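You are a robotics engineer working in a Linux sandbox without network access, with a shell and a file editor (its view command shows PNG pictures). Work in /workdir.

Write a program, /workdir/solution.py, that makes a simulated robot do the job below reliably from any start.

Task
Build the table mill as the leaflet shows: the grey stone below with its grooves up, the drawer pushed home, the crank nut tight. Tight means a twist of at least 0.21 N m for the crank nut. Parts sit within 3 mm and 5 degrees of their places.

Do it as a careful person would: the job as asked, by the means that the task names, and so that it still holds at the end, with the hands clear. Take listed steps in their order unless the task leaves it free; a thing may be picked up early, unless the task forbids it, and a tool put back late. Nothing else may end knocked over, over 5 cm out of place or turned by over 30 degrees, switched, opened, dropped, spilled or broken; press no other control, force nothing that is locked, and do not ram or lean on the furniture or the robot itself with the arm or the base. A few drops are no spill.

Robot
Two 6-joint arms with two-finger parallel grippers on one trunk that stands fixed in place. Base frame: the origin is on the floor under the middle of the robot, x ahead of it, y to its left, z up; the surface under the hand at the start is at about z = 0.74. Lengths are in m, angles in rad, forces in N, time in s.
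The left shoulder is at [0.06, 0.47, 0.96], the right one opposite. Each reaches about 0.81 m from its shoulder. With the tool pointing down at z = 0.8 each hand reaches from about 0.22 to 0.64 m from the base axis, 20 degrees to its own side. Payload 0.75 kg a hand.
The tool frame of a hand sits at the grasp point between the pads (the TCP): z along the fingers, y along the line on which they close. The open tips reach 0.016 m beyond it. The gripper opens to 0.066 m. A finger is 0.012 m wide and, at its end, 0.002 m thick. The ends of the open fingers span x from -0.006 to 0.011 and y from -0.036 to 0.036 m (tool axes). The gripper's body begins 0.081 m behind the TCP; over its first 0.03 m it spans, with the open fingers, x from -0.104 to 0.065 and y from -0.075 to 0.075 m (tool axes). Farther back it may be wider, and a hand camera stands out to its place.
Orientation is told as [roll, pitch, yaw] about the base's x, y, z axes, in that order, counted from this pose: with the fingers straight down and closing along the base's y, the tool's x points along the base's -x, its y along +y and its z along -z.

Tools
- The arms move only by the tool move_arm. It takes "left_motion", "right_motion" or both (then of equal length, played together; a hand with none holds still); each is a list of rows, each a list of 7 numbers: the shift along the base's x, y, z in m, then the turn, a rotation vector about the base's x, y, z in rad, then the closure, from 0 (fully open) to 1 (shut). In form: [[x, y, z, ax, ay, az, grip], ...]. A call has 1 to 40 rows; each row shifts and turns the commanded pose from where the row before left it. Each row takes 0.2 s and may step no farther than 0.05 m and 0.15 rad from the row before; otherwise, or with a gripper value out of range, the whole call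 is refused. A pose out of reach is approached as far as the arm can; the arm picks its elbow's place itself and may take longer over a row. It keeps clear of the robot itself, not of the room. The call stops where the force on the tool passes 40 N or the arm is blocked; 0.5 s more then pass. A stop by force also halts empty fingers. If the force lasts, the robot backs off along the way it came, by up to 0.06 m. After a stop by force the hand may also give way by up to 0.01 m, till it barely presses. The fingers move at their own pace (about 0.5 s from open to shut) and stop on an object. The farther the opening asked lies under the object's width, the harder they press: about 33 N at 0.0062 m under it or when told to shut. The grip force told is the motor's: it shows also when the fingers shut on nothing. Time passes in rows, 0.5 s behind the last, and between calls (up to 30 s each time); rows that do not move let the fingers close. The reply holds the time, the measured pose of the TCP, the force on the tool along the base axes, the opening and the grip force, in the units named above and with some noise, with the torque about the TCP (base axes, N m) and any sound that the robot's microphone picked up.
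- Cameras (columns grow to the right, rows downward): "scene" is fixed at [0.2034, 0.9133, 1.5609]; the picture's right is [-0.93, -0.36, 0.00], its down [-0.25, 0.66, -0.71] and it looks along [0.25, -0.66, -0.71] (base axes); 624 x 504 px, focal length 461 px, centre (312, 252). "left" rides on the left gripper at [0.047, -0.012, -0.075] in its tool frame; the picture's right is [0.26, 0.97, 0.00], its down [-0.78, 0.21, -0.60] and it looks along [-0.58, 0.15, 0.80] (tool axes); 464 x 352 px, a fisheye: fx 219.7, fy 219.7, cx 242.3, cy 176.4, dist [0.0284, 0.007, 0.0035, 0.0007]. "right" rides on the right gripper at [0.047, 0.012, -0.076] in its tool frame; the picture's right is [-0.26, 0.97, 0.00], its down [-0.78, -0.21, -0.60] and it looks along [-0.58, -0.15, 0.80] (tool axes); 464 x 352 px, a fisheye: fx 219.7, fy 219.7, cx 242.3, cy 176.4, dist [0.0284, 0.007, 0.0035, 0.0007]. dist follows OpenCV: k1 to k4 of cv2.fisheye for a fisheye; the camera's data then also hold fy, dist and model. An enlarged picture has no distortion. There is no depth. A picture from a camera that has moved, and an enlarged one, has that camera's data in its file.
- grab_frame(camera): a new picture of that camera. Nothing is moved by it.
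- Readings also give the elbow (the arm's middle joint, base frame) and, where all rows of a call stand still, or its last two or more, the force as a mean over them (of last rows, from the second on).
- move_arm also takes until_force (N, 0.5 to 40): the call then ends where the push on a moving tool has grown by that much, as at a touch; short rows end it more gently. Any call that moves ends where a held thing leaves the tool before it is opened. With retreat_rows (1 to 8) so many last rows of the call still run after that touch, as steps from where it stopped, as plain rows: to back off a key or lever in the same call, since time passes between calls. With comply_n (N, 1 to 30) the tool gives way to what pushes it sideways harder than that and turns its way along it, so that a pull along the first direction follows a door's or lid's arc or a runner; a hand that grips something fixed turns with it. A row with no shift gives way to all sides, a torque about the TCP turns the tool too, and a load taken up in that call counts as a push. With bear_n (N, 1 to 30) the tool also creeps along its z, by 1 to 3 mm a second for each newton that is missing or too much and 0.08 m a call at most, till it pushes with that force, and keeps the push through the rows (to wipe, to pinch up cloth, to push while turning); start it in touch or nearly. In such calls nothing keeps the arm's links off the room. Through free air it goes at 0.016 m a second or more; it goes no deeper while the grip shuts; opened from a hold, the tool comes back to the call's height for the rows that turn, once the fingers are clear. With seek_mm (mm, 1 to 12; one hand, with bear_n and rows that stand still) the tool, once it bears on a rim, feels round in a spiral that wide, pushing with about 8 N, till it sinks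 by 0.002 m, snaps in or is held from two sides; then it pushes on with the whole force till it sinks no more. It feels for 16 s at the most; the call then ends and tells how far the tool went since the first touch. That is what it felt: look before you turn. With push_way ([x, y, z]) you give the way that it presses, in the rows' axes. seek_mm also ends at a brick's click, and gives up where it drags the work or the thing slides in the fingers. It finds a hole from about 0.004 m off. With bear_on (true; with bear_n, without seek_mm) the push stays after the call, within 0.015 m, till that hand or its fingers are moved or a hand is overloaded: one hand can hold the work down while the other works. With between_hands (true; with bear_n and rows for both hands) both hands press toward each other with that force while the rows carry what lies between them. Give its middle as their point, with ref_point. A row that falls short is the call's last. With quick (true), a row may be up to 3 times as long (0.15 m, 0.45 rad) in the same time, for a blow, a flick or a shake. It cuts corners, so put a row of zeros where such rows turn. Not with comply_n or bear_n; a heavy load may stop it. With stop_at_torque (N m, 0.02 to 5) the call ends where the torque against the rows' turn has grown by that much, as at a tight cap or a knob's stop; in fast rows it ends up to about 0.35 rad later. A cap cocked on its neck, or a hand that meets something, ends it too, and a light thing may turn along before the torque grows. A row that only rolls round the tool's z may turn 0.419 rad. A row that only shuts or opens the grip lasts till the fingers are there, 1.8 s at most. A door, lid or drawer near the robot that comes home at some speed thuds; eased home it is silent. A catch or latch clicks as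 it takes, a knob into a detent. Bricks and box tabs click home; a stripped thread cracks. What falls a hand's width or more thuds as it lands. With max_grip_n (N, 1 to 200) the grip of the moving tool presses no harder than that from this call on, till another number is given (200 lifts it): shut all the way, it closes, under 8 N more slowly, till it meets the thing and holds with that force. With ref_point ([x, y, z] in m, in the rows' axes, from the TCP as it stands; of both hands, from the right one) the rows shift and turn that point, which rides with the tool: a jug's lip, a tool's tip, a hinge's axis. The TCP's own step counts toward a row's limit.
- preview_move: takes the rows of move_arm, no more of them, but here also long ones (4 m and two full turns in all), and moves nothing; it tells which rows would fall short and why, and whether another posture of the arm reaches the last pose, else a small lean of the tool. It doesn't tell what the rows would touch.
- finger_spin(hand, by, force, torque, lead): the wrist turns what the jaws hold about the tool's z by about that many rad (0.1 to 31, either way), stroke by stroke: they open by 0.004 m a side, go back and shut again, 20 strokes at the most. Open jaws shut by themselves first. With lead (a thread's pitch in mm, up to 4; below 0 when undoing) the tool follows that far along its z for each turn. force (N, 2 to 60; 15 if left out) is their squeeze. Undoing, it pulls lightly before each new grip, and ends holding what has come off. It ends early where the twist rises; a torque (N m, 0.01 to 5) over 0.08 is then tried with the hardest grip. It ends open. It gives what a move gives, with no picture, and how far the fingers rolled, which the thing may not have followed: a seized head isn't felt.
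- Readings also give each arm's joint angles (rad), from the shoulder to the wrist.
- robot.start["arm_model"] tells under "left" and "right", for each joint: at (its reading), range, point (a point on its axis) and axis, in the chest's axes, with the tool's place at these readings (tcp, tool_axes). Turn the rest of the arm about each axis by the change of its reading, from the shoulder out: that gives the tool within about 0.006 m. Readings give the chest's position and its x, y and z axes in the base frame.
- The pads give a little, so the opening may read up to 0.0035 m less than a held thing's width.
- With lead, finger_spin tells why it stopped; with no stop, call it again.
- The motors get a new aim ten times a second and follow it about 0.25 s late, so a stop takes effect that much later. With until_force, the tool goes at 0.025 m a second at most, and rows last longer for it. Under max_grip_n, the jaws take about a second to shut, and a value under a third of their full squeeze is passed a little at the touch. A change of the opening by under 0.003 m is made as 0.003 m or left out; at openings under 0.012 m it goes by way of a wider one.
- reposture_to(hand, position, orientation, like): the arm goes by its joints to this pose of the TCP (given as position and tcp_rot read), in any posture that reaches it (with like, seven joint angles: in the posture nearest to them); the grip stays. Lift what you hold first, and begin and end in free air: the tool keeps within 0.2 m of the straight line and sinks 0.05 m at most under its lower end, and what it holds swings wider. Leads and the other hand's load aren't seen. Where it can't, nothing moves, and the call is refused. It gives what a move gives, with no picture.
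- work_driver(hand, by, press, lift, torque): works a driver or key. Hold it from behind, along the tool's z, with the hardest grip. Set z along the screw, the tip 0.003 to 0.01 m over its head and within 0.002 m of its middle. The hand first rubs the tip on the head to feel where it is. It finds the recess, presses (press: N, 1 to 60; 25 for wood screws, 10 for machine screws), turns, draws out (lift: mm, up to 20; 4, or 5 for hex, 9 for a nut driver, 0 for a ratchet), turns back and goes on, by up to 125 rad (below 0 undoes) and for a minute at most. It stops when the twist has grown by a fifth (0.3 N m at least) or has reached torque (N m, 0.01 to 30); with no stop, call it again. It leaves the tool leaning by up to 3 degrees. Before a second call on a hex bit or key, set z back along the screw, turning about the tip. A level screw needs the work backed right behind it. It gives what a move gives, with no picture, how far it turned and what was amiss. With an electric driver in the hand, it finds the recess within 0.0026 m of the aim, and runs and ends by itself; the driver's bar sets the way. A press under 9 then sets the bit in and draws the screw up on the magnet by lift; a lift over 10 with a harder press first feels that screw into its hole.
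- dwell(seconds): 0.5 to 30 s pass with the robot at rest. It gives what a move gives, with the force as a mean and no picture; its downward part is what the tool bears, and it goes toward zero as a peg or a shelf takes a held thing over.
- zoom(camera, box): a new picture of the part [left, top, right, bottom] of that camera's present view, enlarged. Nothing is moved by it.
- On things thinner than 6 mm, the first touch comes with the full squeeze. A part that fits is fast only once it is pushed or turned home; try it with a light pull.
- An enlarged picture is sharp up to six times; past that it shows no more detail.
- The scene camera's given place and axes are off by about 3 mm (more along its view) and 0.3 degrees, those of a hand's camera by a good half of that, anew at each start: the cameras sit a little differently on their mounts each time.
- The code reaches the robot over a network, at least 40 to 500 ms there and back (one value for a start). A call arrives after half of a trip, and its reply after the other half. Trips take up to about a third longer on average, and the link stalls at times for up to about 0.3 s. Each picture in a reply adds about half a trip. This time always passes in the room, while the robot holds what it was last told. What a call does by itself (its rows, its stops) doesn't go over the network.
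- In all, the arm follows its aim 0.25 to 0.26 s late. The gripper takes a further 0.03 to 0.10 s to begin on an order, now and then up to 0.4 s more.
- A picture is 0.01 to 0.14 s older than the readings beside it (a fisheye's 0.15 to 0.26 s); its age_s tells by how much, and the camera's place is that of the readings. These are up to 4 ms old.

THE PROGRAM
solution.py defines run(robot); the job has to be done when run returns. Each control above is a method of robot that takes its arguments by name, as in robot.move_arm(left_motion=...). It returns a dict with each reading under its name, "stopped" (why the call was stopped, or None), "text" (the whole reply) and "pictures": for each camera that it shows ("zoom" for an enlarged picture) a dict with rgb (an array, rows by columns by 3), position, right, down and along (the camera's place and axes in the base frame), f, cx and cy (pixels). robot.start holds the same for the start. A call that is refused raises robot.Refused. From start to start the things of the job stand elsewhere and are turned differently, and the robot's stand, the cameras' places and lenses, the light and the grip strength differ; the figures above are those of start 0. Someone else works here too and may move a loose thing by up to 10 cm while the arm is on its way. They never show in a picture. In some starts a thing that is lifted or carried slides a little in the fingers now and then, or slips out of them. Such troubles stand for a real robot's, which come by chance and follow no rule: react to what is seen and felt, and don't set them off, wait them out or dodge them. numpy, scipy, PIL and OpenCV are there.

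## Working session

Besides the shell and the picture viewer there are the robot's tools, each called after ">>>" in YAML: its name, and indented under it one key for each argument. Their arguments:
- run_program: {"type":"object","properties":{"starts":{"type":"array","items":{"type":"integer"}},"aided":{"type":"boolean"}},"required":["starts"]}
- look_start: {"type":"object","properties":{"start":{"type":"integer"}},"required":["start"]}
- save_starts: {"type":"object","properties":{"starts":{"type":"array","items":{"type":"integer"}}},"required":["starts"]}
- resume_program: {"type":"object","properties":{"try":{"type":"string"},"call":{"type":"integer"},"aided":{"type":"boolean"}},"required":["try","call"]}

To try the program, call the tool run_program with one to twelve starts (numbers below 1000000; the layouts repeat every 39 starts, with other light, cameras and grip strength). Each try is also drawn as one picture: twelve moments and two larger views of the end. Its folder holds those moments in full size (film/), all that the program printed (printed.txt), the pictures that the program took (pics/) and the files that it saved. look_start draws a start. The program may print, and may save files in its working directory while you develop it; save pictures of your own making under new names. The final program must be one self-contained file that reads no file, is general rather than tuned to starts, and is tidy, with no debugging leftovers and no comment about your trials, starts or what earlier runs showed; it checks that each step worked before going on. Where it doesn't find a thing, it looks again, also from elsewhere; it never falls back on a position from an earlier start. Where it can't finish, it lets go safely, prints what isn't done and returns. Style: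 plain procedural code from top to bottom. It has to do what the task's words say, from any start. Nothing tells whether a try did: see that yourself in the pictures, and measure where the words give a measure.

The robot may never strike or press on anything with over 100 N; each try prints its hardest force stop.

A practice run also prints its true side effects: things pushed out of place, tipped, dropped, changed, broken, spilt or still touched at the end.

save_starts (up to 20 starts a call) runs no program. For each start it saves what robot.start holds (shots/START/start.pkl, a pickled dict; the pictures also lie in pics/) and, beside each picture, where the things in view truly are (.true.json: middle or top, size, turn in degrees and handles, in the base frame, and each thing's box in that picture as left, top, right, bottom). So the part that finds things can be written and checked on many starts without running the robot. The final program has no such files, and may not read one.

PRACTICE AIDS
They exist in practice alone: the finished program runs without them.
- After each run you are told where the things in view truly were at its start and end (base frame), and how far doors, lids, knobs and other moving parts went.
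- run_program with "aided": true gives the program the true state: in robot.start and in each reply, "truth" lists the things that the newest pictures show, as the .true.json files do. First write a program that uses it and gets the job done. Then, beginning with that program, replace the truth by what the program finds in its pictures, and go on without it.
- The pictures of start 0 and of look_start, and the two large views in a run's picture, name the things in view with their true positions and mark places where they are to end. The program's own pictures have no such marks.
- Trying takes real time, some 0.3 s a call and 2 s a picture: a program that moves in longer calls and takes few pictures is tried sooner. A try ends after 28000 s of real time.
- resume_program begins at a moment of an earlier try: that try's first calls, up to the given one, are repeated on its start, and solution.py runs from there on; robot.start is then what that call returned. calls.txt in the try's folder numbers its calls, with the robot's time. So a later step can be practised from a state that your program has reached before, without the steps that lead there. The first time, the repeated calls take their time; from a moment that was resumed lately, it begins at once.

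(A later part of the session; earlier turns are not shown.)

```bash
cd /workdir && cat src/40_arm.py src/50_look.py
```

```text
# ---------------------------------------------------------------- the arms

UPPER_ARM, FOREARM, HAND_LENGTH, ELBOW_BEND = 0.3058, 0.3000, 0.1997, 0.1960
FULL_OPENING = 0.066
TOOL_DOWN = np.diag([-1.0, 1.0, -1.0])
OTHER = dict(left='right', right='left')
JOINT_ENDS = np.array([[-3.0, -1.78, 0.45, -3.0, 0.03, -3.0], [3.0, 1.21, 3.05, 3.0, 2.18, 3.0]])
FRICTION = np.array([3.8, 11.0, 5.0, 2.5, 1.8, 3.0]) * 1e-3    # how far a joint trails its aim, rad
SPRING = 450                                                   # of the tool, up and down, N / m
PACE = 0.005                                                   # a row's step near things, m

# What separates the true tool from its reading: six joint offsets, a shift of the arm, a shift of the tool, and a
# remainder (shift, turn) that holds only near the present posture.
ERROR_SPREAD = np.r_[0.010, 0.015, 0.015, [0.04] * 3, [0.008] * 3, [0.002] * 3, [0.0009] * 3, [0.003] * 3]

ARM = {}       # hand -> what is known of that arm
PLACE = {}     # name of a thing -> its pose
RIG = {}       # the robot, the scene camera, and how far the job has got


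class Setback(Exception):
    """A step did not go as meant, and has to be planned anew."""


class Slip(Setback):
    """The fingers lost what they gripped."""


def chain(hand, q):
    """The tool's pose, and the joints' places and axes, at joint angles q."""
    shoulder = ARM[hand]['shoulder']
    waist = rot_z(q[0])
    elbow = shoulder + waist @ rot_y(q[1] + ELBOW_BEND)[:, 2] * UPPER_ARM
    forearm = waist @ rot_y(q[1] + q[2])
    wrist = elbow + forearm[:, 2] * FOREARM
    rolled = forearm @ rot_z(q[3])
    R = rolled @ rot_y(q[4]) @ rot_z(q[5])
    return (pose(wrist + R[:, 2] * HAND_LENGTH, R), np.array([shoulder, shoulder, elbow, wrist, wrist, wrist]),
            np.array([UP, waist[:, 1], waist[:, 1], forearm[:, 2], rolled[:, 1], R[:, 2]]))


def solve(hand, p, R):
    """Joint angles for (arrays of) tool positions and orientations; out of reach, the arm is stretched."""
    w = p - R[..., 2] * HAND_LENGTH - ARM[hand]['shoulder']
    waist = np.arctan2(w[..., 1], w[..., 0])
    elbow = np.arccos(np.clip(((w * w).sum(-1) - UPPER_ARM ** 2 - FOREARM ** 2) / (2 * UPPER_ARM * FOREARM), -1, 1))
    upper = (np.arctan2(np.hypot(w[..., 0], w[..., 1]), w[..., 2])
             - np.arctan2(FOREARM * np.sin(elbow), UPPER_ARM + FOREARM * np.cos(elbow)))
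    c, s = np.cos(waist)[..., None], np.sin(waist)[..., None]
    out, y = c * R[..., 0, :] + s * R[..., 1, :], c * R[..., 1, :] - s * R[..., 0, :]
    c, s = np.cos(upper + elbow)[..., None], np.sin(upper + elbow)[..., None]
    x, z = c * out - s * R[..., 2, :], s * out + c * R[..., 2, :]
    return np.stack([waist, upper - ELBOW_BEND, elbow + ELBOW_BEND, np.arctan2(y[..., 2], x[..., 2]),
                     np.arccos(np.clip(z[..., 2], -1, 1)), np.arctan2(z[..., 1], -z[..., 0])], -1)


def jacobian(hand, q, point):
    _, places, axes = chain(hand, q)
    return np.c_[np.cross(axes, point - places), axes].T


def tool_pose(hand, q=None):
    """Where the tool truly is when the joints read q."""
    error = ARM[hand]['error']
    T = chain(hand, (ARM[hand]['q'] if q is None else q) + error[:6])[0]
    return pose(T[:3, 3] + error[6:9] + T[:3, :3] @ error[9:12] + error[12:15], rot(error[15:]) @ T[:3, :3])


def joints_for(hand, T):
    """What the joints read when the tool is truly at T (one pose or an array of them)."""
    error = ARM[hand]['error']
    R = rot(-error[15:]) @ T[..., :3, :3]
    return solve(hand, T[..., :3, 3] - error[6:9] - R @ error[9:12] - error[12:15], R) - error[:6]


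def hand_bodies(T, width, camera=True):
    fingers = [(m, T @ pose([0, side * width / 2, 0])) for side in (1, -1) for m in FINGER[side]]
    return fingers + [(PALM, T)] + [(CAMERA_MOUNT, T)] * camera


def link_bodies(hand, q):
    shoulder, _, elbow, wrist = chain(hand, q + ARM[hand]['error'][:6])[1][:4] + ARM[hand]['error'][6:9]
    return [(LINK, pose(a, turn_between(UP, unit(b - a)))) for a, b in ((shoulder, elbow), (elbow, wrist))]


def arm_bodies(hand, q=None):
    q = ARM[hand]['q'] if q is None else q
    return hand_bodies(tool_pose(hand, q), ARM[hand]['width']) + link_bodies(hand, q)


def carry_along(hand):
    if ARM[hand]['held']:
        PLACE[ARM[hand]['held']] = tool_pose(hand) @ ARM[hand]['in_hand']


def take_reading(hand, T):
    """Notes the tool's read pose. The error's remainder fades with the way that the arm has gone."""
    arm = ARM[hand]
    q = solve(hand, T[:3, 3], T[:3, :3])
    way = norm(q - arm['q'])
    keep = np.r_[np.ones(12), np.full(6, np.exp(-way / 0.7 - min(10 * way, 0.06)))]
    arm['error'] = arm['error'] * keep
    arm['doubt'] = arm['doubt'] * np.outer(keep, keep) + np.diag((1 - keep ** 2) * ERROR_SPREAD ** 2)
    arm['q'] = q
    carry_along(hand)


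def read_pose(reply, hand):
    turn = Rotation.from_euler('xyz', reply[hand + '_tcp_rot']).as_matrix()
    return pose(reply[hand + '_position'], turn @ TOOL_DOWN)


def note(reply):
    for hand, arm in ARM.items():
        take_reading(hand, read_pose(reply, hand))
        arm['width'] = reply[hand + '_width']
        force = reply.get(hand + '_mean force', reply[hand + '_wrist_force'])
        arm['wrench'] = np.r_[force, reply[hand + '_ft_torque']]


def connect(robot):
    RIG.update(robot=robot, scene=picture(robot.start['pictures']['scene']), mounted=[], tight=False, lost={}, whim=0.0)
    for hand in OTHER:
        T = read_pose(robot.start, hand)
        lens = picture(robot.start['pictures'][hand])
        ARM[hand] = dict(shoulder=np.add(robot.start['chest position'], robot.start['arm_model'][hand]['point'][1]),
                         error=np.zeros(18), doubt=np.diag(ERROR_SPREAD ** 2), slack=np.zeros(6), grip=0.0, held=None,
                         lens=lens, told_mount=inv(T) @ lens['T'], mount=inv(T) @ lens['T'])
        ARM[hand]['q'] = ARM[hand]['aim'] = solve(hand, T[:3, 3], T[:3, :3])
    note(robot.start)


# ---------------------------------------------------------------- moving

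def stretch(hand, a, b):
    """About how far any point of the hand goes between two postures."""
    way = difference(chain(hand, a)[0], chain(hand, b)[0])
    return max(norm(way[:3]) + 0.12 * norm(way[3:]), 0.12 * np.abs(a - b).max())


def send(hand, aims, rest=0, **options):
    """Leads the motors' aim through these joint angles. Returns why the arm stopped early, if it did."""
    arm = ARM[hand]
    before = chain(hand, arm['aim'])[0]
    rows = []
    for aim in aims:
        aim = np.clip(aim, *JOINT_ENDS)
        T = chain(hand, aim)[0]
        step = difference(T, before)
        count = int(max(norm(step[:3]) / 0.049, norm(step[3:]) / 0.148)) + 1
        rows += [[*(step / count).tolist(), arm['grip']]] * count
        before, arm['aim'] = T, aim
    rows += [[0, 0, 0, 0, 0, 0, arm['grip']]] * rest
    for first in range(0, len(rows), 40):
        reply = RIG['robot'].move_arm(**{hand + '_motion': rows[first:first + 40]}, **options)
        note(reply)
        if reply['stopped'] or 'out of reach' in reply['text']:
            arm.update(aim=arm['q'], slack=np.zeros(6))
            return reply['stopped'] or 'is at the end of its reach'
    return None


def halt_if(hand, stopped):
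    if stopped:
        raise (Slip if 'left the tool' in stopped else Setback)(f'the {hand} arm {stopped.split(";")[0]}')


def follow(hand, path, rest=0, **options):
    """Takes the joints through the path, allowing for their friction."""
    arm = ARM[hand]
    at, aim, aims = arm['q'], arm['aim'], []
    for q in path:
        step = q - at
        slack = np.clip(arm['slack'] + step * FRICTION / 0.0005, -FRICTION, FRICTION)
        aim = aim + step + slack - arm['slack']
        aims.append(aim)
        at, arm['slack'] = q, slack
    halt_if(hand, send(hand, aims, rest, **options))


def set_opening(hand, width, **options):
    ARM[hand]['grip'] = float(np.clip(1 - width / FULL_OPENING, 0, 1))
    send(hand, [], 1, **options)


def relax(hand, joints=1):
    """Takes the motors' aim to where the tool, as it stands, presses no more. joints: which of them yield."""
    arm = ARM[hand]
    send(hand, [arm['aim'] + joints * (arm['q'] + arm['sag'] - arm['aim'])], 1)
    arm['slack'] = arm['slack'] * (1 - joints)


def within_reach(hand, T, point):
    """The pose T, tipped about this point of the tool if that is needed to keep the elbow bent."""
    centre, wrist = apply(T, [point, -HAND_LENGTH * UP])
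    lever = np.cross(wrist - centre, unit(ARM[hand]['shoulder'] - wrist))
    for angle in np.arange(0, 0.25, 0.004):
        tipped = twist(np.r_[0, 0, 0, angle * unit(lever)], centre) @ T
        if joints_for(hand, tipped)[2] > 0.56:
            break
    return tipped


def miss(hand, T, point=(0, 0, 0)):
    """Shift of a point of the tool, and turn, that are left to reach T."""
    return difference(T @ pose(point), tool_pose(hand) @ pose(point))


def nudge(hand, T, point=(0, 0, 0), askew=0.022):
    """One short move that takes a point of the tool to where it is at T. The arm makes small turns inexactly, so
    unless the tool is more askew than that, the aim is only shifted, by what does best against the friction."""
    arm, left = ARM[hand], miss(hand, T, point)
    q, aim, slack = arm['q'], arm['aim'], arm['slack']
    if norm(left[3:]) > askew:
        follow(hand, np.linspace(q, joints_for(hand, T), int(norm(left[:3]) / PACE) + 2)[1:], 1)
        return
    aimed = chain(hand, aim)[0]
    effect = jacobian(hand, q, apply(chain(hand, q)[0], point))
    cause = np.linalg.inv(jacobian(hand, aim, aimed[:3, 3]))[:, :3]
    rng = np.random.default_rng(0)
    bands = FRICTION * rng.uniform(0.8, 1.3, (24, 6))
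    slacks = bands * np.clip(1.1 * slack / FRICTION + 0.2 * rng.normal(size=(24, 6)), -1, 1)
    shift = left[:3]
    for spread in (6, 3, 1.5, 0.7, 0.3):
        shifts = shift + spread * MM * np.r_[np.zeros((1, 3)), rng.normal(size=(200, 3))]
        leads = slacks + (shifts @ cause.T)[:, None]
        misses = ((leads - np.clip(leads, -bands, bands)) @ effect.T - left) * [1, 1, 0.5, 0.02, 0.02, 0.02]
        shift = shifts[(misses ** 2).sum((1, 2)).argmin()]
    shares = np.linspace(0, 1, int(norm(left[:3]) / PACE) + 2)[1:, None]
    halt_if(hand, send(hand, [solve(hand, p, aimed[:3, :3]) for p in aimed[:3, 3] + shares * shift], 1))
    moved, asked = arm['q'] - q, arm['aim'] - aim
    arm['slack'] = np.where((moved * asked > 0) & (np.abs(moved) > 0.005), np.sign(moved) * FRICTION,
                            np.clip(slack + asked - moved, -FRICTION, FRICTION))


def settle(hand, T, within=1.0 * MM, point=(0, 0, 0), tries=6, askew=0.022):
    """Brings the tool to T, so that this point of it is right to within that much sideways."""
    for _ in range(tries):
        left = miss(hand, T, point)
        if norm(left[3:]) < askew and norm(left[:3] * [1, 1, 0.4]) < within:
            return
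        nudge(hand, T, point, askew)


def slide(hand, T, stride=0.012, push=4.0, point=(0, 0, 0), askew=0.035):
    """Moves a point of the tool straight to where it is at T, stride by stride, unless something holds it back with
    about that force. Returns how much of the way is left."""
    way = miss(hand, T, point)[:3]
    length, direction = norm(way), unit(way)
    done, behind = 0.0, 0.0
    for _ in range(int(length / stride) + 14):
        goal = min(done + stride, length)
        nudge(hand, shifted(T, (goal - length) * direction), point, askew)
        before, done = done, length - miss(hand, T, point)[:3] @ direction
        behind = behind + goal - done if done - before < 0.6 * (goal - before) else 0.0
        if done > length - 1.2 * MM or behind * SPRING > push:
            break
    return length - done


# ---------------------------------------------------------------- looking

FIXTURES = ('base', 'mat', 'rack', 'block')


def kind(name):
    return name.rstrip('1234')


def bodies_of(names):
    return [(MESH[kind(name)], PLACE[name]) for name in names]


def all_but(*names):
    return bodies_of(name for name in PLACE if name not in names)


def holder(name):
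    return next((hand for hand, arm in ARM.items() if arm['held'] == name), None)


def forget(name):
    RIG['lost'][name] = PLACE.pop(name)


def middle(name):
    return apply(PLACE[name], MESH[kind(name)]['centre'])


def robot_in_view(camera):
    """The robot's bodies that can hide something from that camera."""
    found = [(PEDESTAL, pose(arm['shoulder'])) for arm in ARM.values()]
    for hand, arm in ARM.items():
        found += hand_bodies(tool_pose(hand), arm['width'], False) if hand == camera else arm_bodies(hand)
    return found


def lens_of(camera):
    """A stand-in for the picture that the camera would take now."""
    if camera == 'scene':
        return RIG['scene']
    return dict(ARM[camera]['lens'], T=tool_pose(camera) @ ARM[camera]['mount'])


def snap(camera, target=None, radius=0.0):
    """A new picture, enlarged round the target if one is given. None if the target is out of view."""
    if target is None:
        pic = picture(RIG['robot'].grab_frame(camera=camera)['pictures'][camera])
    else:
        lens = lens_of(camera)
        size = np.array(lens['valid'].shape[::-1])
        if not in_view(lens, target):
            return None
        u = project(lens, target)
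        half = np.maximum(radius / norm(target - lens['T'][:3, 3]) * lens['f'] * size / size[1], size / 12)
        frame = np.r_[np.maximum(u - half, 0), np.minimum(u + half, size)]
        pic = picture(RIG['robot'].zoom(camera=camera, box=frame.tolist())['pictures']['zoom'])
    if camera != 'scene':
        take_reading(camera, pic['T'] @ inv(ARM[camera]['told_mount']))
    pic.update(T=lens_of(camera)['T'], camera=camera, robot=robot_in_view(camera))
    return pic


def calibrate(pic, unsure=()):
    """Finds from the things at rest where a hand's camera truly was, and so the errors of its arm."""
    hand, arm = pic['camera'], ARM[pic['camera']]
    unsure = [name for name in PLACE if name in unsure or holder(name)]
    T = tool_pose(hand)
    at = T[:3, 3]
    J = np.c_[jacobian(hand, arm['q'] + arm['error'][:6], at - arm['error'][6:9]), np.eye(6, 3),
              np.r_[T[:3, :3], np.zeros((3, 3))], np.eye(6)]
    C = J @ arm['doubt'] @ J.T
    prior = np.linalg.cholesky(C)
    fit = align([pic], all_but(*unsure), bodies_of(unsure), at, prior, enough=0.42)
    if fit['score'] < 0.25 or fit['support'] < 20:
        return False
    gain, info = arm['doubt'] @ J.T, fit['info'] / 3
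    arm['error'] = arm['error'] - gain @ np.linalg.solve(C, prior @ fit['z'])
    arm['doubt'] = arm['doubt'] - gain @ np.linalg.solve(np.eye(6) + info @ C, info) @ gain.T
    arm['doubt'] = (arm['doubt'] + arm['doubt'].T) / 2
    carry_along(hand)
    pic.update(T=lens_of(hand)['T'], robot=robot_in_view(hand))
    return True


def calibrate_mount(hand, shots):
    """Finds from the fingertips how the camera sits on the hand. shots: pairs of picture and opening."""
    mount = ARM[hand]['mount']
    for width in sorted({round(w, 3) for _, w in shots}, reverse=True):
        pics = [dict(pic, T=mount, robot=[]) for pic, w in shots if round(w, 3) == width]
        tips = hand_bodies(np.eye(4), width)[0:4:2]
        fit = align(pics, tips, [], mount[:3, 3], spread_of(1.8 * MM, 0.003))
        if fit['score'] > 0.3:
            mount = inv(fit['motion']) @ mount
    ARM[hand]['mount'] = mount


def share_seen(camera, name):
    """How much of the thing nothing hides from that camera."""
    lens = lens_of(camera)
    points = apply(PLACE[name], dots(MESH[kind(name)], 6 * MM))
    covered = hidden(lens['T'][:3, 3], points, all_but(name) + robot_in_view(camera))
    return np.mean(~covered & in_view(lens, points))


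def views(name, hand, cameras=()):
    """Pictures of a thing from the hand at work, if any, and, enlarged, from those other cameras that see it."""
    pics = []
    if hand:
        pics.append(snap(hand))
        calibrate(pics[0], [name])
    for camera in cameras:
        if share_seen(camera, name) > 0.15:
            pic = snap(camera, middle(name), MESH[kind(name)]['radius'] + 0.045)
            if pic and (camera == 'scene' or calibrate(pic, [name])):
                pics.append(pic)
    return pics


def check_base():
    """Sees how far the base, with what is on it, has slid. Returns whether it was made out."""
    names = ['base'] + RIG['mounted']
    pic = snap('scene', apply(PLACE['base'], [-0.02, -0.03, 0.05]), 0.16)
    for widen in (1, 4, 12):
        fit = align([pic], bodies_of(names), all_but(*names), PLACE['base'][:3, 3],
                    widen * spread_of([3 * MM, 3 * MM, 0], [0, 0, 0.015]), enough=0.5)
        if fit['score'] > 0.45 and fit['count'] > 150:
            PLACE.update({name: fit['motion'] @ PLACE[name] for name in names})
            return True
    return False


def fitted(name, T, pics, prior, centre, enough):
    """The thing's best pose near T, and how well the pictures bear it out."""
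    fit = align(pics, [(MESH[kind(name)], T)], all_but(name), centre, prior, enough)
    return fit['score'] * min(fit['count'] / 30, 1), fit['motion'] @ T


def facing(name, T, pics):
    """The pose T; for a loose drawer, which looks alike from both ends, turned round if its knob is seen so."""
    def knob_seen(X):
        fit = refine(pics, [(MESH['knob'], X)], all_but('drawer') + [(MESH['drawer'], X)], X[:3, 3],
                     spread_of(0.3 * MM, 0), np.zeros(6), (1.2,))
        return fit['support'] - 0.25 * fit['count']

    turned = T @ pose([13.6 * MM, 0, 0], HALF_TURN)
    return turned if name == 'drawer' and not holder(name) and knob_seen(turned) > knob_seen(T) + 2 else T


def measure(name, pics, prior, centre=None, enough=0.66, motions=()):
    """Fits a thing to the pictures, and notes its new pose if it agrees with them. Where it agrees poorly, the fit
    is tried again farther afield, also after each of the motions."""
    centre = middle(name) if centre is None else centre
    score, T = fitted(name, PLACE[name], pics, prior, centre, enough)
    if score < 0.5:
        far = max((fitted(name, motion @ PLACE[name], pics, 4 * prior, centre, 1) for motion in (np.eye(4), *motions)),
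                  key=lambda f: f[0])
        if far[0] > max(score + 0.06, 0.45):
            score, T = far
    if score < 0.36:
        return False
    PLACE[name] = facing(name, T, pics) if len(pics) > 1 else T
    if holder(name):
        ARM[holder(name)]['in_hand'] = inv(tool_pose(holder(name))) @ T
    return True


def confirm(name, hand, cameras, prior):
    """Measures a thing that ought to be there; if those cameras don't make it out, with the others alone."""
    if not (measure(name, views(name, hand, cameras), prior)
            or measure(name, views(name, None, [OTHER[hand], 'scene']), prior)):
        if not holder(name):
            forget(name)
        raise Setback(f'the {kind(name)} is not where it should be')
```

```bash
cd /workdir && cat src/60_plan.py
```

```text
# ---------------------------------------------------------------- room and reach

LEAST = np.array([-2.2, -1.2, 0.50, -2.6, 0.15, -2.95])
MOST = np.array([2.2, 1.19, 2.85, 2.6, 2.12, 2.95])
EASE = np.array([0.2, 0.1, 0.15, 0.3, 0.12, 0.15])      # how far from its limits a joint is at ease
BACK_OFF = 0.045


def tree(m):
    if 'tree' not in m:
        m['tree'] = cKDTree(dots(m, 0.375 * m['grain']))
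    return m['tree']


def off_platform(points):
    """How far the points are from the robot's own platform, less the margin that the arms keep from it."""
    out = points[..., [0, 2]] - [0.18, 0.83]
    return norm(np.maximum(out, 0)) - 0.014


def gap(moving, fixed, most=0.012, floor=False):
    """The least distance, up to most, between two lists of bodies; with floor, also to table, mat and platform."""
    points = [apply(T, dots(m, m['grain'])) for m, T in moving]
    sizes = [np.full(len(p), 0.4 * m['grain'] - 0.5 * MM) for p, (m, _) in zip(points, moving)]
    centres = np.array([apply(T, m['centre']) for m, T in moving])
    radii = np.array([m['radius'] for m, _ in moving])
    if floor:
        for p, size in zip(points, sizes):
            if p[:, 2].min() < MAT_TOP + most + size[0]:
                under = np.hypot(p[:, 2] - MAT_TOP, norm(beyond_mat(p)))
                most = min(most, np.minimum(under, p[:, 2] - TABLE_TOP).min() - size[0])
            most = min(most, off_platform(p).min())
    for m, T in fixed:
        near = np.nonzero(norm(centres - apply(T, m['centre'])) < radii + m['radius'] + most)[0]
        if len(near) and most > 0:
            p = (np.concatenate([points[i] for i in near]) - T[:3, 3]) @ T[:3, :3]
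            size = np.concatenate([sizes[i] for i in near])
            close = (np.abs(p - m['centre']) - m['half']).max(1) < most + size
            if close.any():
                distance = tree(m).query(p[close], distance_upper_bound=most + size[close].max())[0]
                most = min(most, (distance - size[close]).min())
    return most


def fixed_bodies(*but):
    return all_but('mat', *but) + [(PEDESTAL, pose(arm['shoulder'])) for arm in ARM.values()]


def strain(hand, T):
    """How awkward it is for the arm to hold each pose; infinite where it can't."""
    q = joints_for(hand, T)
    room = np.minimum(q - LEAST, MOST - q)
    cost = 5 * np.exp(-np.abs(room) / EASE).sum(-1) + 0.1 * q[..., 3] ** 2 + 0.02 * q[..., 5] ** 2
    return np.where((room > 0).all(-1), cost, np.inf)


def cheapest(costs, check, tries):
    """The option with the least sum of its cost and of what check(index) adds, which is dear to ask.
    check returns a cost and a result; so does this. After setbacks the choice is varied by RIG['whim']."""
    ranks = costs + RIG['whim'] * np.random.default_rng(round(10 * RIG['whim'])).random(costs.shape)
    least, best = np.inf, (np.inf, None)
    for i in np.argsort(ranks, axis=None)[:tries]:
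        if ranks.flat[i] >= least - 0.15:
            break
        more, result = check(*np.unravel_index(i, costs.shape))
        if ranks.flat[i] + more < least:
            least, best = ranks.flat[i] + more, (costs.flat[i] + more, result)
    return best


def tightness(distance):
    return 6 * np.exp(-distance / (2.5 * MM)) if distance > 1.2 * MM else np.inf


# ---------------------------------------------------------------- grasps

def twins(name):
    """The turns that leave a part looking the same."""
    fold = FOLD[kind(name)]
    return np.array([pose(R=rot_z(2 * np.pi * k / fold)) for k in range(fold)])


def jaw_range(points, side, half):
    """How far in and out one finger can go from this half opening, and how far up it it first touches."""
    x, y, up = points[:, 0] / MM, side * points[:, 1] / MM, 16 - points[:, 2] / MM
    on = (up > 0) & (up < 97) & (x > np.maximum(-1.6 - 0.365 * up, -28)) & (x < np.minimum(8.5 + 0.22 * up, 29))
    inner, outer = y[on] - np.minimum(0.1 * up[on], 6), y[on] - np.minimum(1 + 0.47 * up[on], 27)
    within = outer < half
    if not within.any():
        return np.inf, 0, 0
    first = np.where(within, inner, -np.inf).argmax()
    return inner[first], outer[~within].min(initial=33), up[on][first]


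def grasps(name):
    """The ways to hold a part: the tool's pose in the part's frame, the width, the opening, and a cost."""
    m = MESH[kind(name)]
    if 'grasps' in m:
        return m['grasps']
    found = []
    for centre, heading_, width, depth, cost in PINCHES[kind(name)]:
        centre = np.array(centre) * MM
        points = tree(m).data[norm(tree(m).data - centre) < 0.105]
        y = rot_z(heading_ * DEG)[:, 0]
        for angle in np.arange(-180, 180, 7.5) * DEG:
            for closing in (y, -y):
                z = rot(y * angle) @ -UP
                G = pose(centre, np.c_[np.cross(closing, z), closing, z]) @ pose([-2.5 * MM, 0, (depth - 16) * MM])
                local = apply(inv(G), points)
                (a, a_out, a_up), (b, b_out, b_up) = [jaw_range(local, side, width / 2 + 3) for side in (1, -1)]
                spare = min(a_out - a, b_out - b)
                if abs(a + b - width) > 3.5 or max(a_up, b_up) > 26 or spare < 3.5:
                    continue
                G = G @ pose([0, (a - b) / 2 * MM, 0])
                opening = (a + b + 2 * min(0.55 * spare if spare < 12 else spare, 7)) * MM
                if gap(hand_bodies(G, opening)[4:], [(m, np.eye(4))]) > 4 * MM:
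                    found.append((G, (a + b) * MM, opening, cost + 4 * np.exp(-spare / 3)))
    m['grasps'] = dict(zip(('G', 'width', 'opening', 'cost'), map(np.array, zip(*found))))
    return m['grasps']


def alike(name, i):
    """Which grasps are much the same as grasp i."""
    G = grasps(name)['G']
    off = G - twins(name)[:, None] @ G[i]
    return ((norm(off[..., :3, 3]) < 0.014) & (norm(off[..., :3, 2]) < 0.3) & (norm(off[..., :3, 0]) < 1)).any(0)


def tilt_cost(name, T):
    return (6.0 if name in HEAVY else 1.0) * np.arccos(np.clip(-T[..., 2, 2], -1, 1)) ** 2


def over_floor(T):
    """Whether the hand, roughly, stays off the table and the platform at each pose."""
    corners = np.array([(x, side * y, z) for x, y, z in ((3, 2, 16), (65, 24, -70), (-105, 23, -81), (0, 76, -81))
                        for side in (-1, 1)]) * MM
    points = np.swapaxes(T[..., :3, :3] @ corners.T + T[..., :3, 3:], -1, -2)
    return np.minimum(points[..., 2] - TABLE_TOP, off_platform(points)).min(-1) > 1 * MM


def hold_costs(hand, name, T, rise):
    """The cost of holding the part with the tool at each pose, and that much higher."""
    cost = np.maximum(strain(hand, T), strain(hand, shifted(T, rise * UP))) + tilt_cost(name, T)
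    return np.where(over_floor(T), cost, np.inf)


def way_out(hand, T, opening, part, others):
    """The best way for the open hand to leave T or come to it: a cost for its narrowness, and the shift."""
    fore = link_bodies(hand, joints_for(hand, T))[1:]
    here = gap(hand_bodies(T, opening) + fore, others, floor=True)
    best = np.inf, None
    for away in (unit(UP - T[:3, 2]), UP, -T[:3, 2]):
        cost = tightness(here) + 0.3 * strain(hand, shifted(T, away * BACK_OFF))
        least, near = here, 2.5 * MM
        for share in (0.15, 0.4, 0.7, 1):
            if cost < best[0] - 0.2:
                bodies = hand_bodies(shifted(T, away * share * BACK_OFF), opening)
                least, near = gap(bodies, others, least, True), gap(bodies, [part], near)
                cost = (tightness(least) + min(tightness(near + 1 * MM) - tightness(3.5 * MM), 10)
                        + 0.3 * strain(hand, shifted(T, away * BACK_OFF)))
        if cost < best[0] - 0.2 and gap(bodies, [part]) > 5 * MM:
            best = cost, away * BACK_OFF
    return best


def hold_of(hand):
    return ARM[hand]['in_hand'], ARM[hand]['width']


def plan_setting(hand, name, seats, rise, hold=None):
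    """How the hand can lower the part from that high onto one of the seats, and leave.
    hold: the part's pose in the hand and its width there, if not the present ones."""
    in_hand, width = hold or hold_of(hand)
    T = seats @ inv(in_hand)
    others = fixed_bodies(name)

    def check(k):
        part = MESH[kind(name)], seats[k]
        for spare in (0.011, 0.007, 0.004):
            opening = np.clip(width + spare, 0.0125, FULL_OPENING)
            if gap(hand_bodies(T[k], opening)[:4], others, 3 * MM) == 3 * MM:
                break
        cost, away = way_out(hand, T[k], opening, part, others)
        if cost < np.inf:
            cost += tightness(min(gap(hand_bodies(shifted(T[k], share * rise * UP), width), others)
                                  for share in (0.3, 0.65, 1))) / 2
        return cost, dict(seat=seats[k], opening=opening, away=away)

    return cheapest(hold_costs(hand, name, T, rise), check, 8)


def finishing(name, seats, rise):
    """For each hand and grasp, the cost of setting the part on a seat: a lower bound, and a way to ask exactly."""
    g = grasps(name)
    bound = {hand: hold_costs(hand, name, seats[:, None] @ g['G'], rise).min(0) + g['cost'] for hand in ARM}
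    known = {}

    def exactly(hand, i):
        if (hand, i) not in known:
            known[hand, i] = plan_setting(hand, name, seats, rise, (inv(g['G'][i]), g['width'][i]))[0] + g['cost'][i]
        return known[hand, i]

    return bound, exactly


def plan_taking(hand, name, i, at, others):
    """How the hand can take the part, which lies at that pose, with grasp i."""
    g = grasps(name)
    T = at @ twins(name) @ g['G'][i]

    def check(k):
        cost, away = way_out(hand, T[k], g['opening'][i], (MESH[kind(name)], at), others)
        return cost, dict(hand=hand, G=inv(at) @ T[k], width=g['width'][i], opening=g['opening'][i], away=away)

    return cheapest(hold_costs(hand, name, T, 0.04), check, 10)


def taking_bounds(hand, name, at):
    """Lower bounds of plan_taking's cost for poses of the part (first axes) and grasps (last axis)."""
    T = at[..., None, None, :, :] @ (twins(name)[:, None] @ grasps(name)['G'])
    return hold_costs(hand, name, T, 0.04).min(-2)


def plan_direct(name, at, finish, tries=60):
    """The best way to take the part so that the same hand can set it in its place."""
    bound, exactly = finish
    hands, others = list(ARM), fixed_bodies(name)
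    costs = np.array([taking_bounds(hand, name, at) + bound[hand] for hand in hands])

    def check(h, i):
        cost, taking = plan_taking(hands[h], name, i, at, others)
        return cost + (exactly(hands[h], i) if taking else 0) - costs[h, i], taking

    return cheapest(costs, check, tries)


def plan_handover(giver, name, finish, hold):
    """Where in the air the other hand can take the part over so that it can then set it in its place."""
    (bound, exactly), (in_hand, width) = finish, hold
    taker, g, m = OTHER[giver], grasps(name), MESH[kind(name)]
    useful = [i for i in np.argsort(bound[taker])[:70] if bound[taker][i] < bound[taker].min() + 3]
    if not useful:
        return np.inf, None
    side, opening = 1 if giver == 'left' else -1, min(width + 0.012, FULL_OPENING)
    tools = np.array([pose([x, side * y, z], rot_z(side * az * DEG) @ rot_y(-tilt * DEG) @ TOOL_DOWN @ rot_z(roll * DEG))
                      for x, y, z in ((0.30, 0.04, 1.0), (0.36, 0.06, 1.04)) for az in (-110, -85, -60, -35)
                      for tilt in (15, 40, 65) for roll in range(0, 360, 45)])
    giving = strain(giver, tools) + 0.5 * np.array([lean(T @ in_hand) for T in tools]) ** 2
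    holds = (twins(name)[::2 if FOLD[kind(name)] == ROUND else 1, None] @ g['G'][useful]).reshape(-1, 4, 4)
    which = np.tile(useful, len(holds) // len(useful))
    own = hand_bodies(inv(in_hand), opening)
    backs = np.array([[0, 0, -20], [0, 0, -95], [-75, 0, -100], [0, 60, -95], [0, -60, -95]]) * MM
    apart = norm((holds[:, None, :3, :3] @ backs[..., None])[..., None, :, 0] + holds[:, None, None, :3, 3]
                 - apply(inv(in_hand), backs)).min((1, 2))
    crowding = np.where(apart > 0.04, 8 * np.exp(-apart / 0.04), np.inf)
    costs = giving[:, None] + strain(taker, (tools @ in_hand)[:, None] @ holds) + bound[taker][which] + crowding
    others, between = fixed_bodies(name), {}

    def check(t, k):
        i, at = which[k], tools[t] @ in_hand
        if k not in between:
            between[k] = min(gap(hand_bodies(holds[k] @ pose([0, 0, -back]), g['opening'][i]), own, 0.04)
                             for back in (0, 0.02))
        if between[k] < 0.012 or exactly(taker, i) == np.inf:
            return np.inf, None
        T = at @ holds[k]
        first = hand_bodies(tools[t], opening) + link_bodies(giver, joints_for(giver, tools[t]))[1:]
        second = hand_bodies(T, g['opening'][i]) + link_bodies(taker, joints_for(taker, T))[1:]
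        if gap(first + second + [(m, at)], others, 0.04, True) < 0.035:
            return np.inf, None
        coming, away = way_out(taker, T, g['opening'][i], (m, at), first)
        leaving, back = way_out(giver, tools[t], opening, (m, at), second)
        cost = coming + leaving + exactly(taker, i) - bound[taker][i] + 8 * np.exp(-between[k] / 0.012)
        return cost, dict(tool=tools[t], opening=opening, away=back,
                          taking=dict(hand=taker, G=holds[k], width=g['width'][i], opening=g['opening'][i], away=away))

    costs[costs > np.partition(costs, 2, axis=0)[2]] = np.inf
    return cheapest(costs, check, 300)


def leg_stands():
    """The holes in which a leg can stand: those of the rack, then those of the base."""
    return np.array([PLACE['rack'] @ pose([0, 0.075 - 0.05 * k, 0]) for k in range(4)]
                    + [PLACE['base'] @ pose(np.array([x, y, 45]) * MM) for x, y in LEG_HOLES])


def free_spots(name, reach):
    """Spots on the mat with that much room round them, and a cost for the want of more."""
    spots = grid(apply(PLACE['mat'], [-0.07, -0.1, 0]), 0.42, 0.03)
    rim = np.array([R[:, 0] for R in QUARTERS]) * reach * 0.8
    spots = spots[norm(beyond_mat(spots[:, None] + rim)).max(1) == 0]
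    taken = cKDTree(np.concatenate([apply(T, dots(body, 8 * MM)) for body, T in fixed_bodies(name)])[:, :2])
    room = taken.query(spots[:, :2])[0] - reach
    return spots[room > 0.005], 3 * np.exp(-room[room > 0.005] / 0.015)


def free_places(name):
    """Where the part can be put down upright (turns, places), and a cost for the want of room there."""
    m = MESH[kind(name)]
    if kind(name) in ('leg', 'spindle'):
        filled = [T[:3, 3] for body, T in all_but(name) if body is m]
        holes = leg_stands() if kind(name) == 'leg' else [PLACE['block']]
        holes = [T for T in holes if all(norm(T[:3, 3] - p) > 0.01 for p in filled)]
        return np.array(holes).reshape(-1, 4, 4) @ twins(name)[:, None], 3
    spots, crowding = free_spots(name, norm(m['V'][:, :2] - m['mass_centre'][:2]).max())
    return np.array([laid(m, rot_z(yaw * DEG), spots) for yaw in range(0, 360, 30)]), crowding


def plan_staging(hand, name, finish, hold):
    """Where the hand can put the part down so that it can be taken anew and set in its place."""
    (seats, crowding), in_hand = free_places(name), hold[0]
    if not seats.size:
        return np.inf, None
    setting = hold_costs(hand, name, seats @ inv(in_hand), 0.04) + crowding
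    best = np.argsort(setting, axis=0)[:2]
    seats = np.take_along_axis(seats, best[..., None, None], 0).reshape(-1, 4, 4)
    setting = np.take_along_axis(setting, best, 0).ravel()
    bounds = np.array([min((taking_bounds(h, name, seat) + finish[0][h]).min() for h in ARM) if cost < 8 else np.inf
                       for seat, cost in zip(seats, setting)])

    def check(k):
        cost, plan = plan_setting(hand, name, seats[k:k + 1], 0.04, hold)
        if plan:
            cost += plan_direct(name, seats[k], finish, 20)[0] - bounds[k]
        return cost - hold_costs(hand, name, seats[k] @ inv(in_hand), 0.04), plan

    return cheapest(setting + bounds, check, 6)


def plan_passing(hand, name, finish, hold=None):
    """The better of handing the part over and of putting it down for a new grasp."""
    hold = hold or hold_of(hand)
    cost, plan = plan_handover(hand, name, finish, hold)
    if cost > 8:
        staged, staging = plan_staging(hand, name, finish, hold)
        if staged < cost:
            return staged, staging
    return cost, plan


def plan_laying(hand, name, hold):
    """Where on the mat the hand can lay the part down, as upright and as near to the other hand as may be."""
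    m = MESH[kind(name)]
    spots, crowding = free_spots(name, m['radius'] + 0.01)
    lies = rests(name) + [PLACE[name][:3, :3]]
    seats = np.array([laid(m, rot_z(yaw * DEG) @ lie, spots) for lie in lies for yaw in range(0, 360, 30)])
    costs = (hold_costs(hand, name, seats @ inv(hold[0]), 0.05) + crowding + 4 * (1 - seats[..., 2, 2])
             + 12 * np.maximum(norm(spots - ARM[OTHER[hand]]['shoulder']) - 0.6, 0))

    def check(i, k):
        cost, plan = plan_setting(hand, name, seats[i, k:k + 1], 0.05, hold)
        return cost - hold_costs(hand, name, seats[i, k] @ inv(hold[0]), 0.05), plan

    return cheapest(costs, check, 60)


def plan_fetching(name, seats, rise):
    """How to take the part from where it lies: for one hand's work if that is easy enough, else to pass it on, and
    failing that to lay it down another way."""
    finish = finishing(name, seats, rise)
    best = plan_direct(name, PLACE[name], finish)
    if best[0] < 9:
        return best
    hands, others, g = list(ARM), fixed_bodies(name), grasps(name)
    costs = np.array([taking_bounds(hand, name, PLACE[name]) + g['cost'] for hand in hands])
    costs += 0.8 * np.random.default_rng(0).random(costs.shape)
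    asked, useless = 0, np.zeros(costs.shape, bool)
    for h, i in zip(*np.unravel_index(np.argsort(costs, axis=None)[:400], costs.shape)):
        if costs[h, i] + 4 > best[0] or asked >= (5 if best[0] < 30 else 14):
            break
        cost, taking = (np.inf, None) if useless[h, i] else plan_taking(hands[h], name, i, PLACE[name], others)
        if cost + 4 < best[0]:
            hold = inv(taking['G']), taking['width']
            onward = plan_passing(hands[h], name, finish, hold)[0]
            if min(onward, best[0]) > 30:
                onward = 30 + plan_laying(hands[h], name, hold)[0]
            cost += g['cost'][i] + onward + 1
            asked += 1
            useless[h] |= alike(name, i) & (cost > 16)
            if cost < best[0]:
                best = cost, taking
    return best


# ---------------------------------------------------------------- ways through the air

def load_bodies(hand, q):
    """What of the arm can run into things, with the part that it holds."""
    arm = ARM[hand]
    T = tool_pose(hand, q)
    held = [(MESH[kind(arm['held'])], T @ arm['in_hand'])] if arm['held'] else []
    return hand_bodies(T, arm['width']) + link_bodies(hand, q)[1:] + held


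def plan_way(hand, goal):
    """Postures through which the arm gets to the goal clear of everything; None if none are found."""
    start = ARM[hand]['q']
    others = fixed_bodies(ARM[hand]['held']) + arm_bodies(OTHER[hand])
    ends = [(q, gap(load_bodies(hand, q), others, 0.03, True)) for q in (start, goal)]

    def clear(a, b):
        shares = np.linspace(0, 1, int(stretch(hand, a, b) / 0.015) + 2)[1:]
        for share in np.random.default_rng(0).permutation(shares):
            q = a + share * (b - a)
            need = min(0.028, *[0.8 * room - 1 * MM + 0.25 * stretch(hand, q, end) for end, room in ends])
            if need > 0 and gap(load_bodies(hand, q), others, need, True) < need:
                return False
        return True

    def drawn_back(q, up, back):
        T = chain(hand, q)[0]
        for pull in np.arange(back, back + 0.2, 0.02):
            drawn = solve(hand, T[:3, 3] + up * UP - pull * rot_z(q[0])[:, 0], T[:3, :3])
            if drawn[2] > min(q[2], 0.7):
                break
        return np.clip(drawn, np.minimum(LEAST, q), np.maximum(MOST, q))

    if clear(start, goal):
        return [goal]
    shifts = [(up, back) for up in (0, 0.03, 0.07, 0.12, 0.18, 0.25) for back in (0, 0.06, 0.14)]
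    rng = np.random.default_rng(0)
    for attempt in range(3):
        sides = []
        for end in (start, goal):
            vias = [drawn_back(end, *s) + attempt * rng.normal(size=6) * [0.15, 0.05, 0.05, 0.1, 0.1, 0.2]
                    for s in shifts]
            sides.append([q for q in vias if q[2] > 0.46 and clear(end, q)])
        pairs = sorted(((a, b) for a in sides[0] for b in sides[1]),
                       key=lambda p: stretch(hand, start, p[0]) + stretch(hand, *p) + stretch(hand, p[1], goal))
        for a, b in pairs:
            if clear(a, b):
                return [a, b, goal]
    return None


def posed_bodies(hand, poses, width):
    """The bodies of the hand and forearm at each of the poses."""
    return [body for T in poses for body in hand_bodies(T, width) + link_bodies(hand, joints_for(hand, T))]


def plan_lookout(hand, points, busy, sight, steep=0.45):
    """A pose, well clear of the busy bodies, from which the hand's camera sees the points from across that sight,
    looking down about so steeply (the sine)."""
    target, arm = points.mean(0), ARM[hand]
    turns = np.array([rot_z(az * DEG) @ rot_y(-tilt * DEG) @ TOOL_DOWN @ rot_z(roll * DEG) for az in range(-150, 151, 15)
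                      for tilt in (0, 15, 30, 50) for roll in (0, 90, 180, 270)])
    looks = turns @ [-0.68, 0, 0.73]
    distances = np.array([0.22, 0.28, 0.35, 0.45])[:, None]
    T = np.tile(np.eye(4), (len(distances), len(turns), 1, 1))
    T[..., :3, :3] = turns
    T[..., :3, 3] = target - distances[..., None] * looks - turns @ arm['mount'][:3, 3]
    costs = (strain(hand, T) + 5 * distances + 2 * (looks @ sight) ** 2 + 4 * (looks[:, 2] + steep) ** 2
             + 0.3 * norm(joints_for(hand, T) - arm['q']))
    costs[T[..., 2, 3] < MAT_TOP + 0.09] = np.inf
    others = fixed_bodies() + busy

    def check(d, k):
        bodies = posed_bodies(hand, [T[d, k]], FULL_OPENING)
        if gap(bodies[:6] + bodies[7:], others, 0.05, True) < 0.05:
            return np.inf, None
        unseen = hidden(apply(T[d, k], arm['mount'][:3, 3]), points, others).mean()
        return 4 * unseen + hidden(RIG['scene']['T'][:3, 3], points, bodies).mean(), T[d, k]

    return cheapest(costs, check, 150)[1]
```

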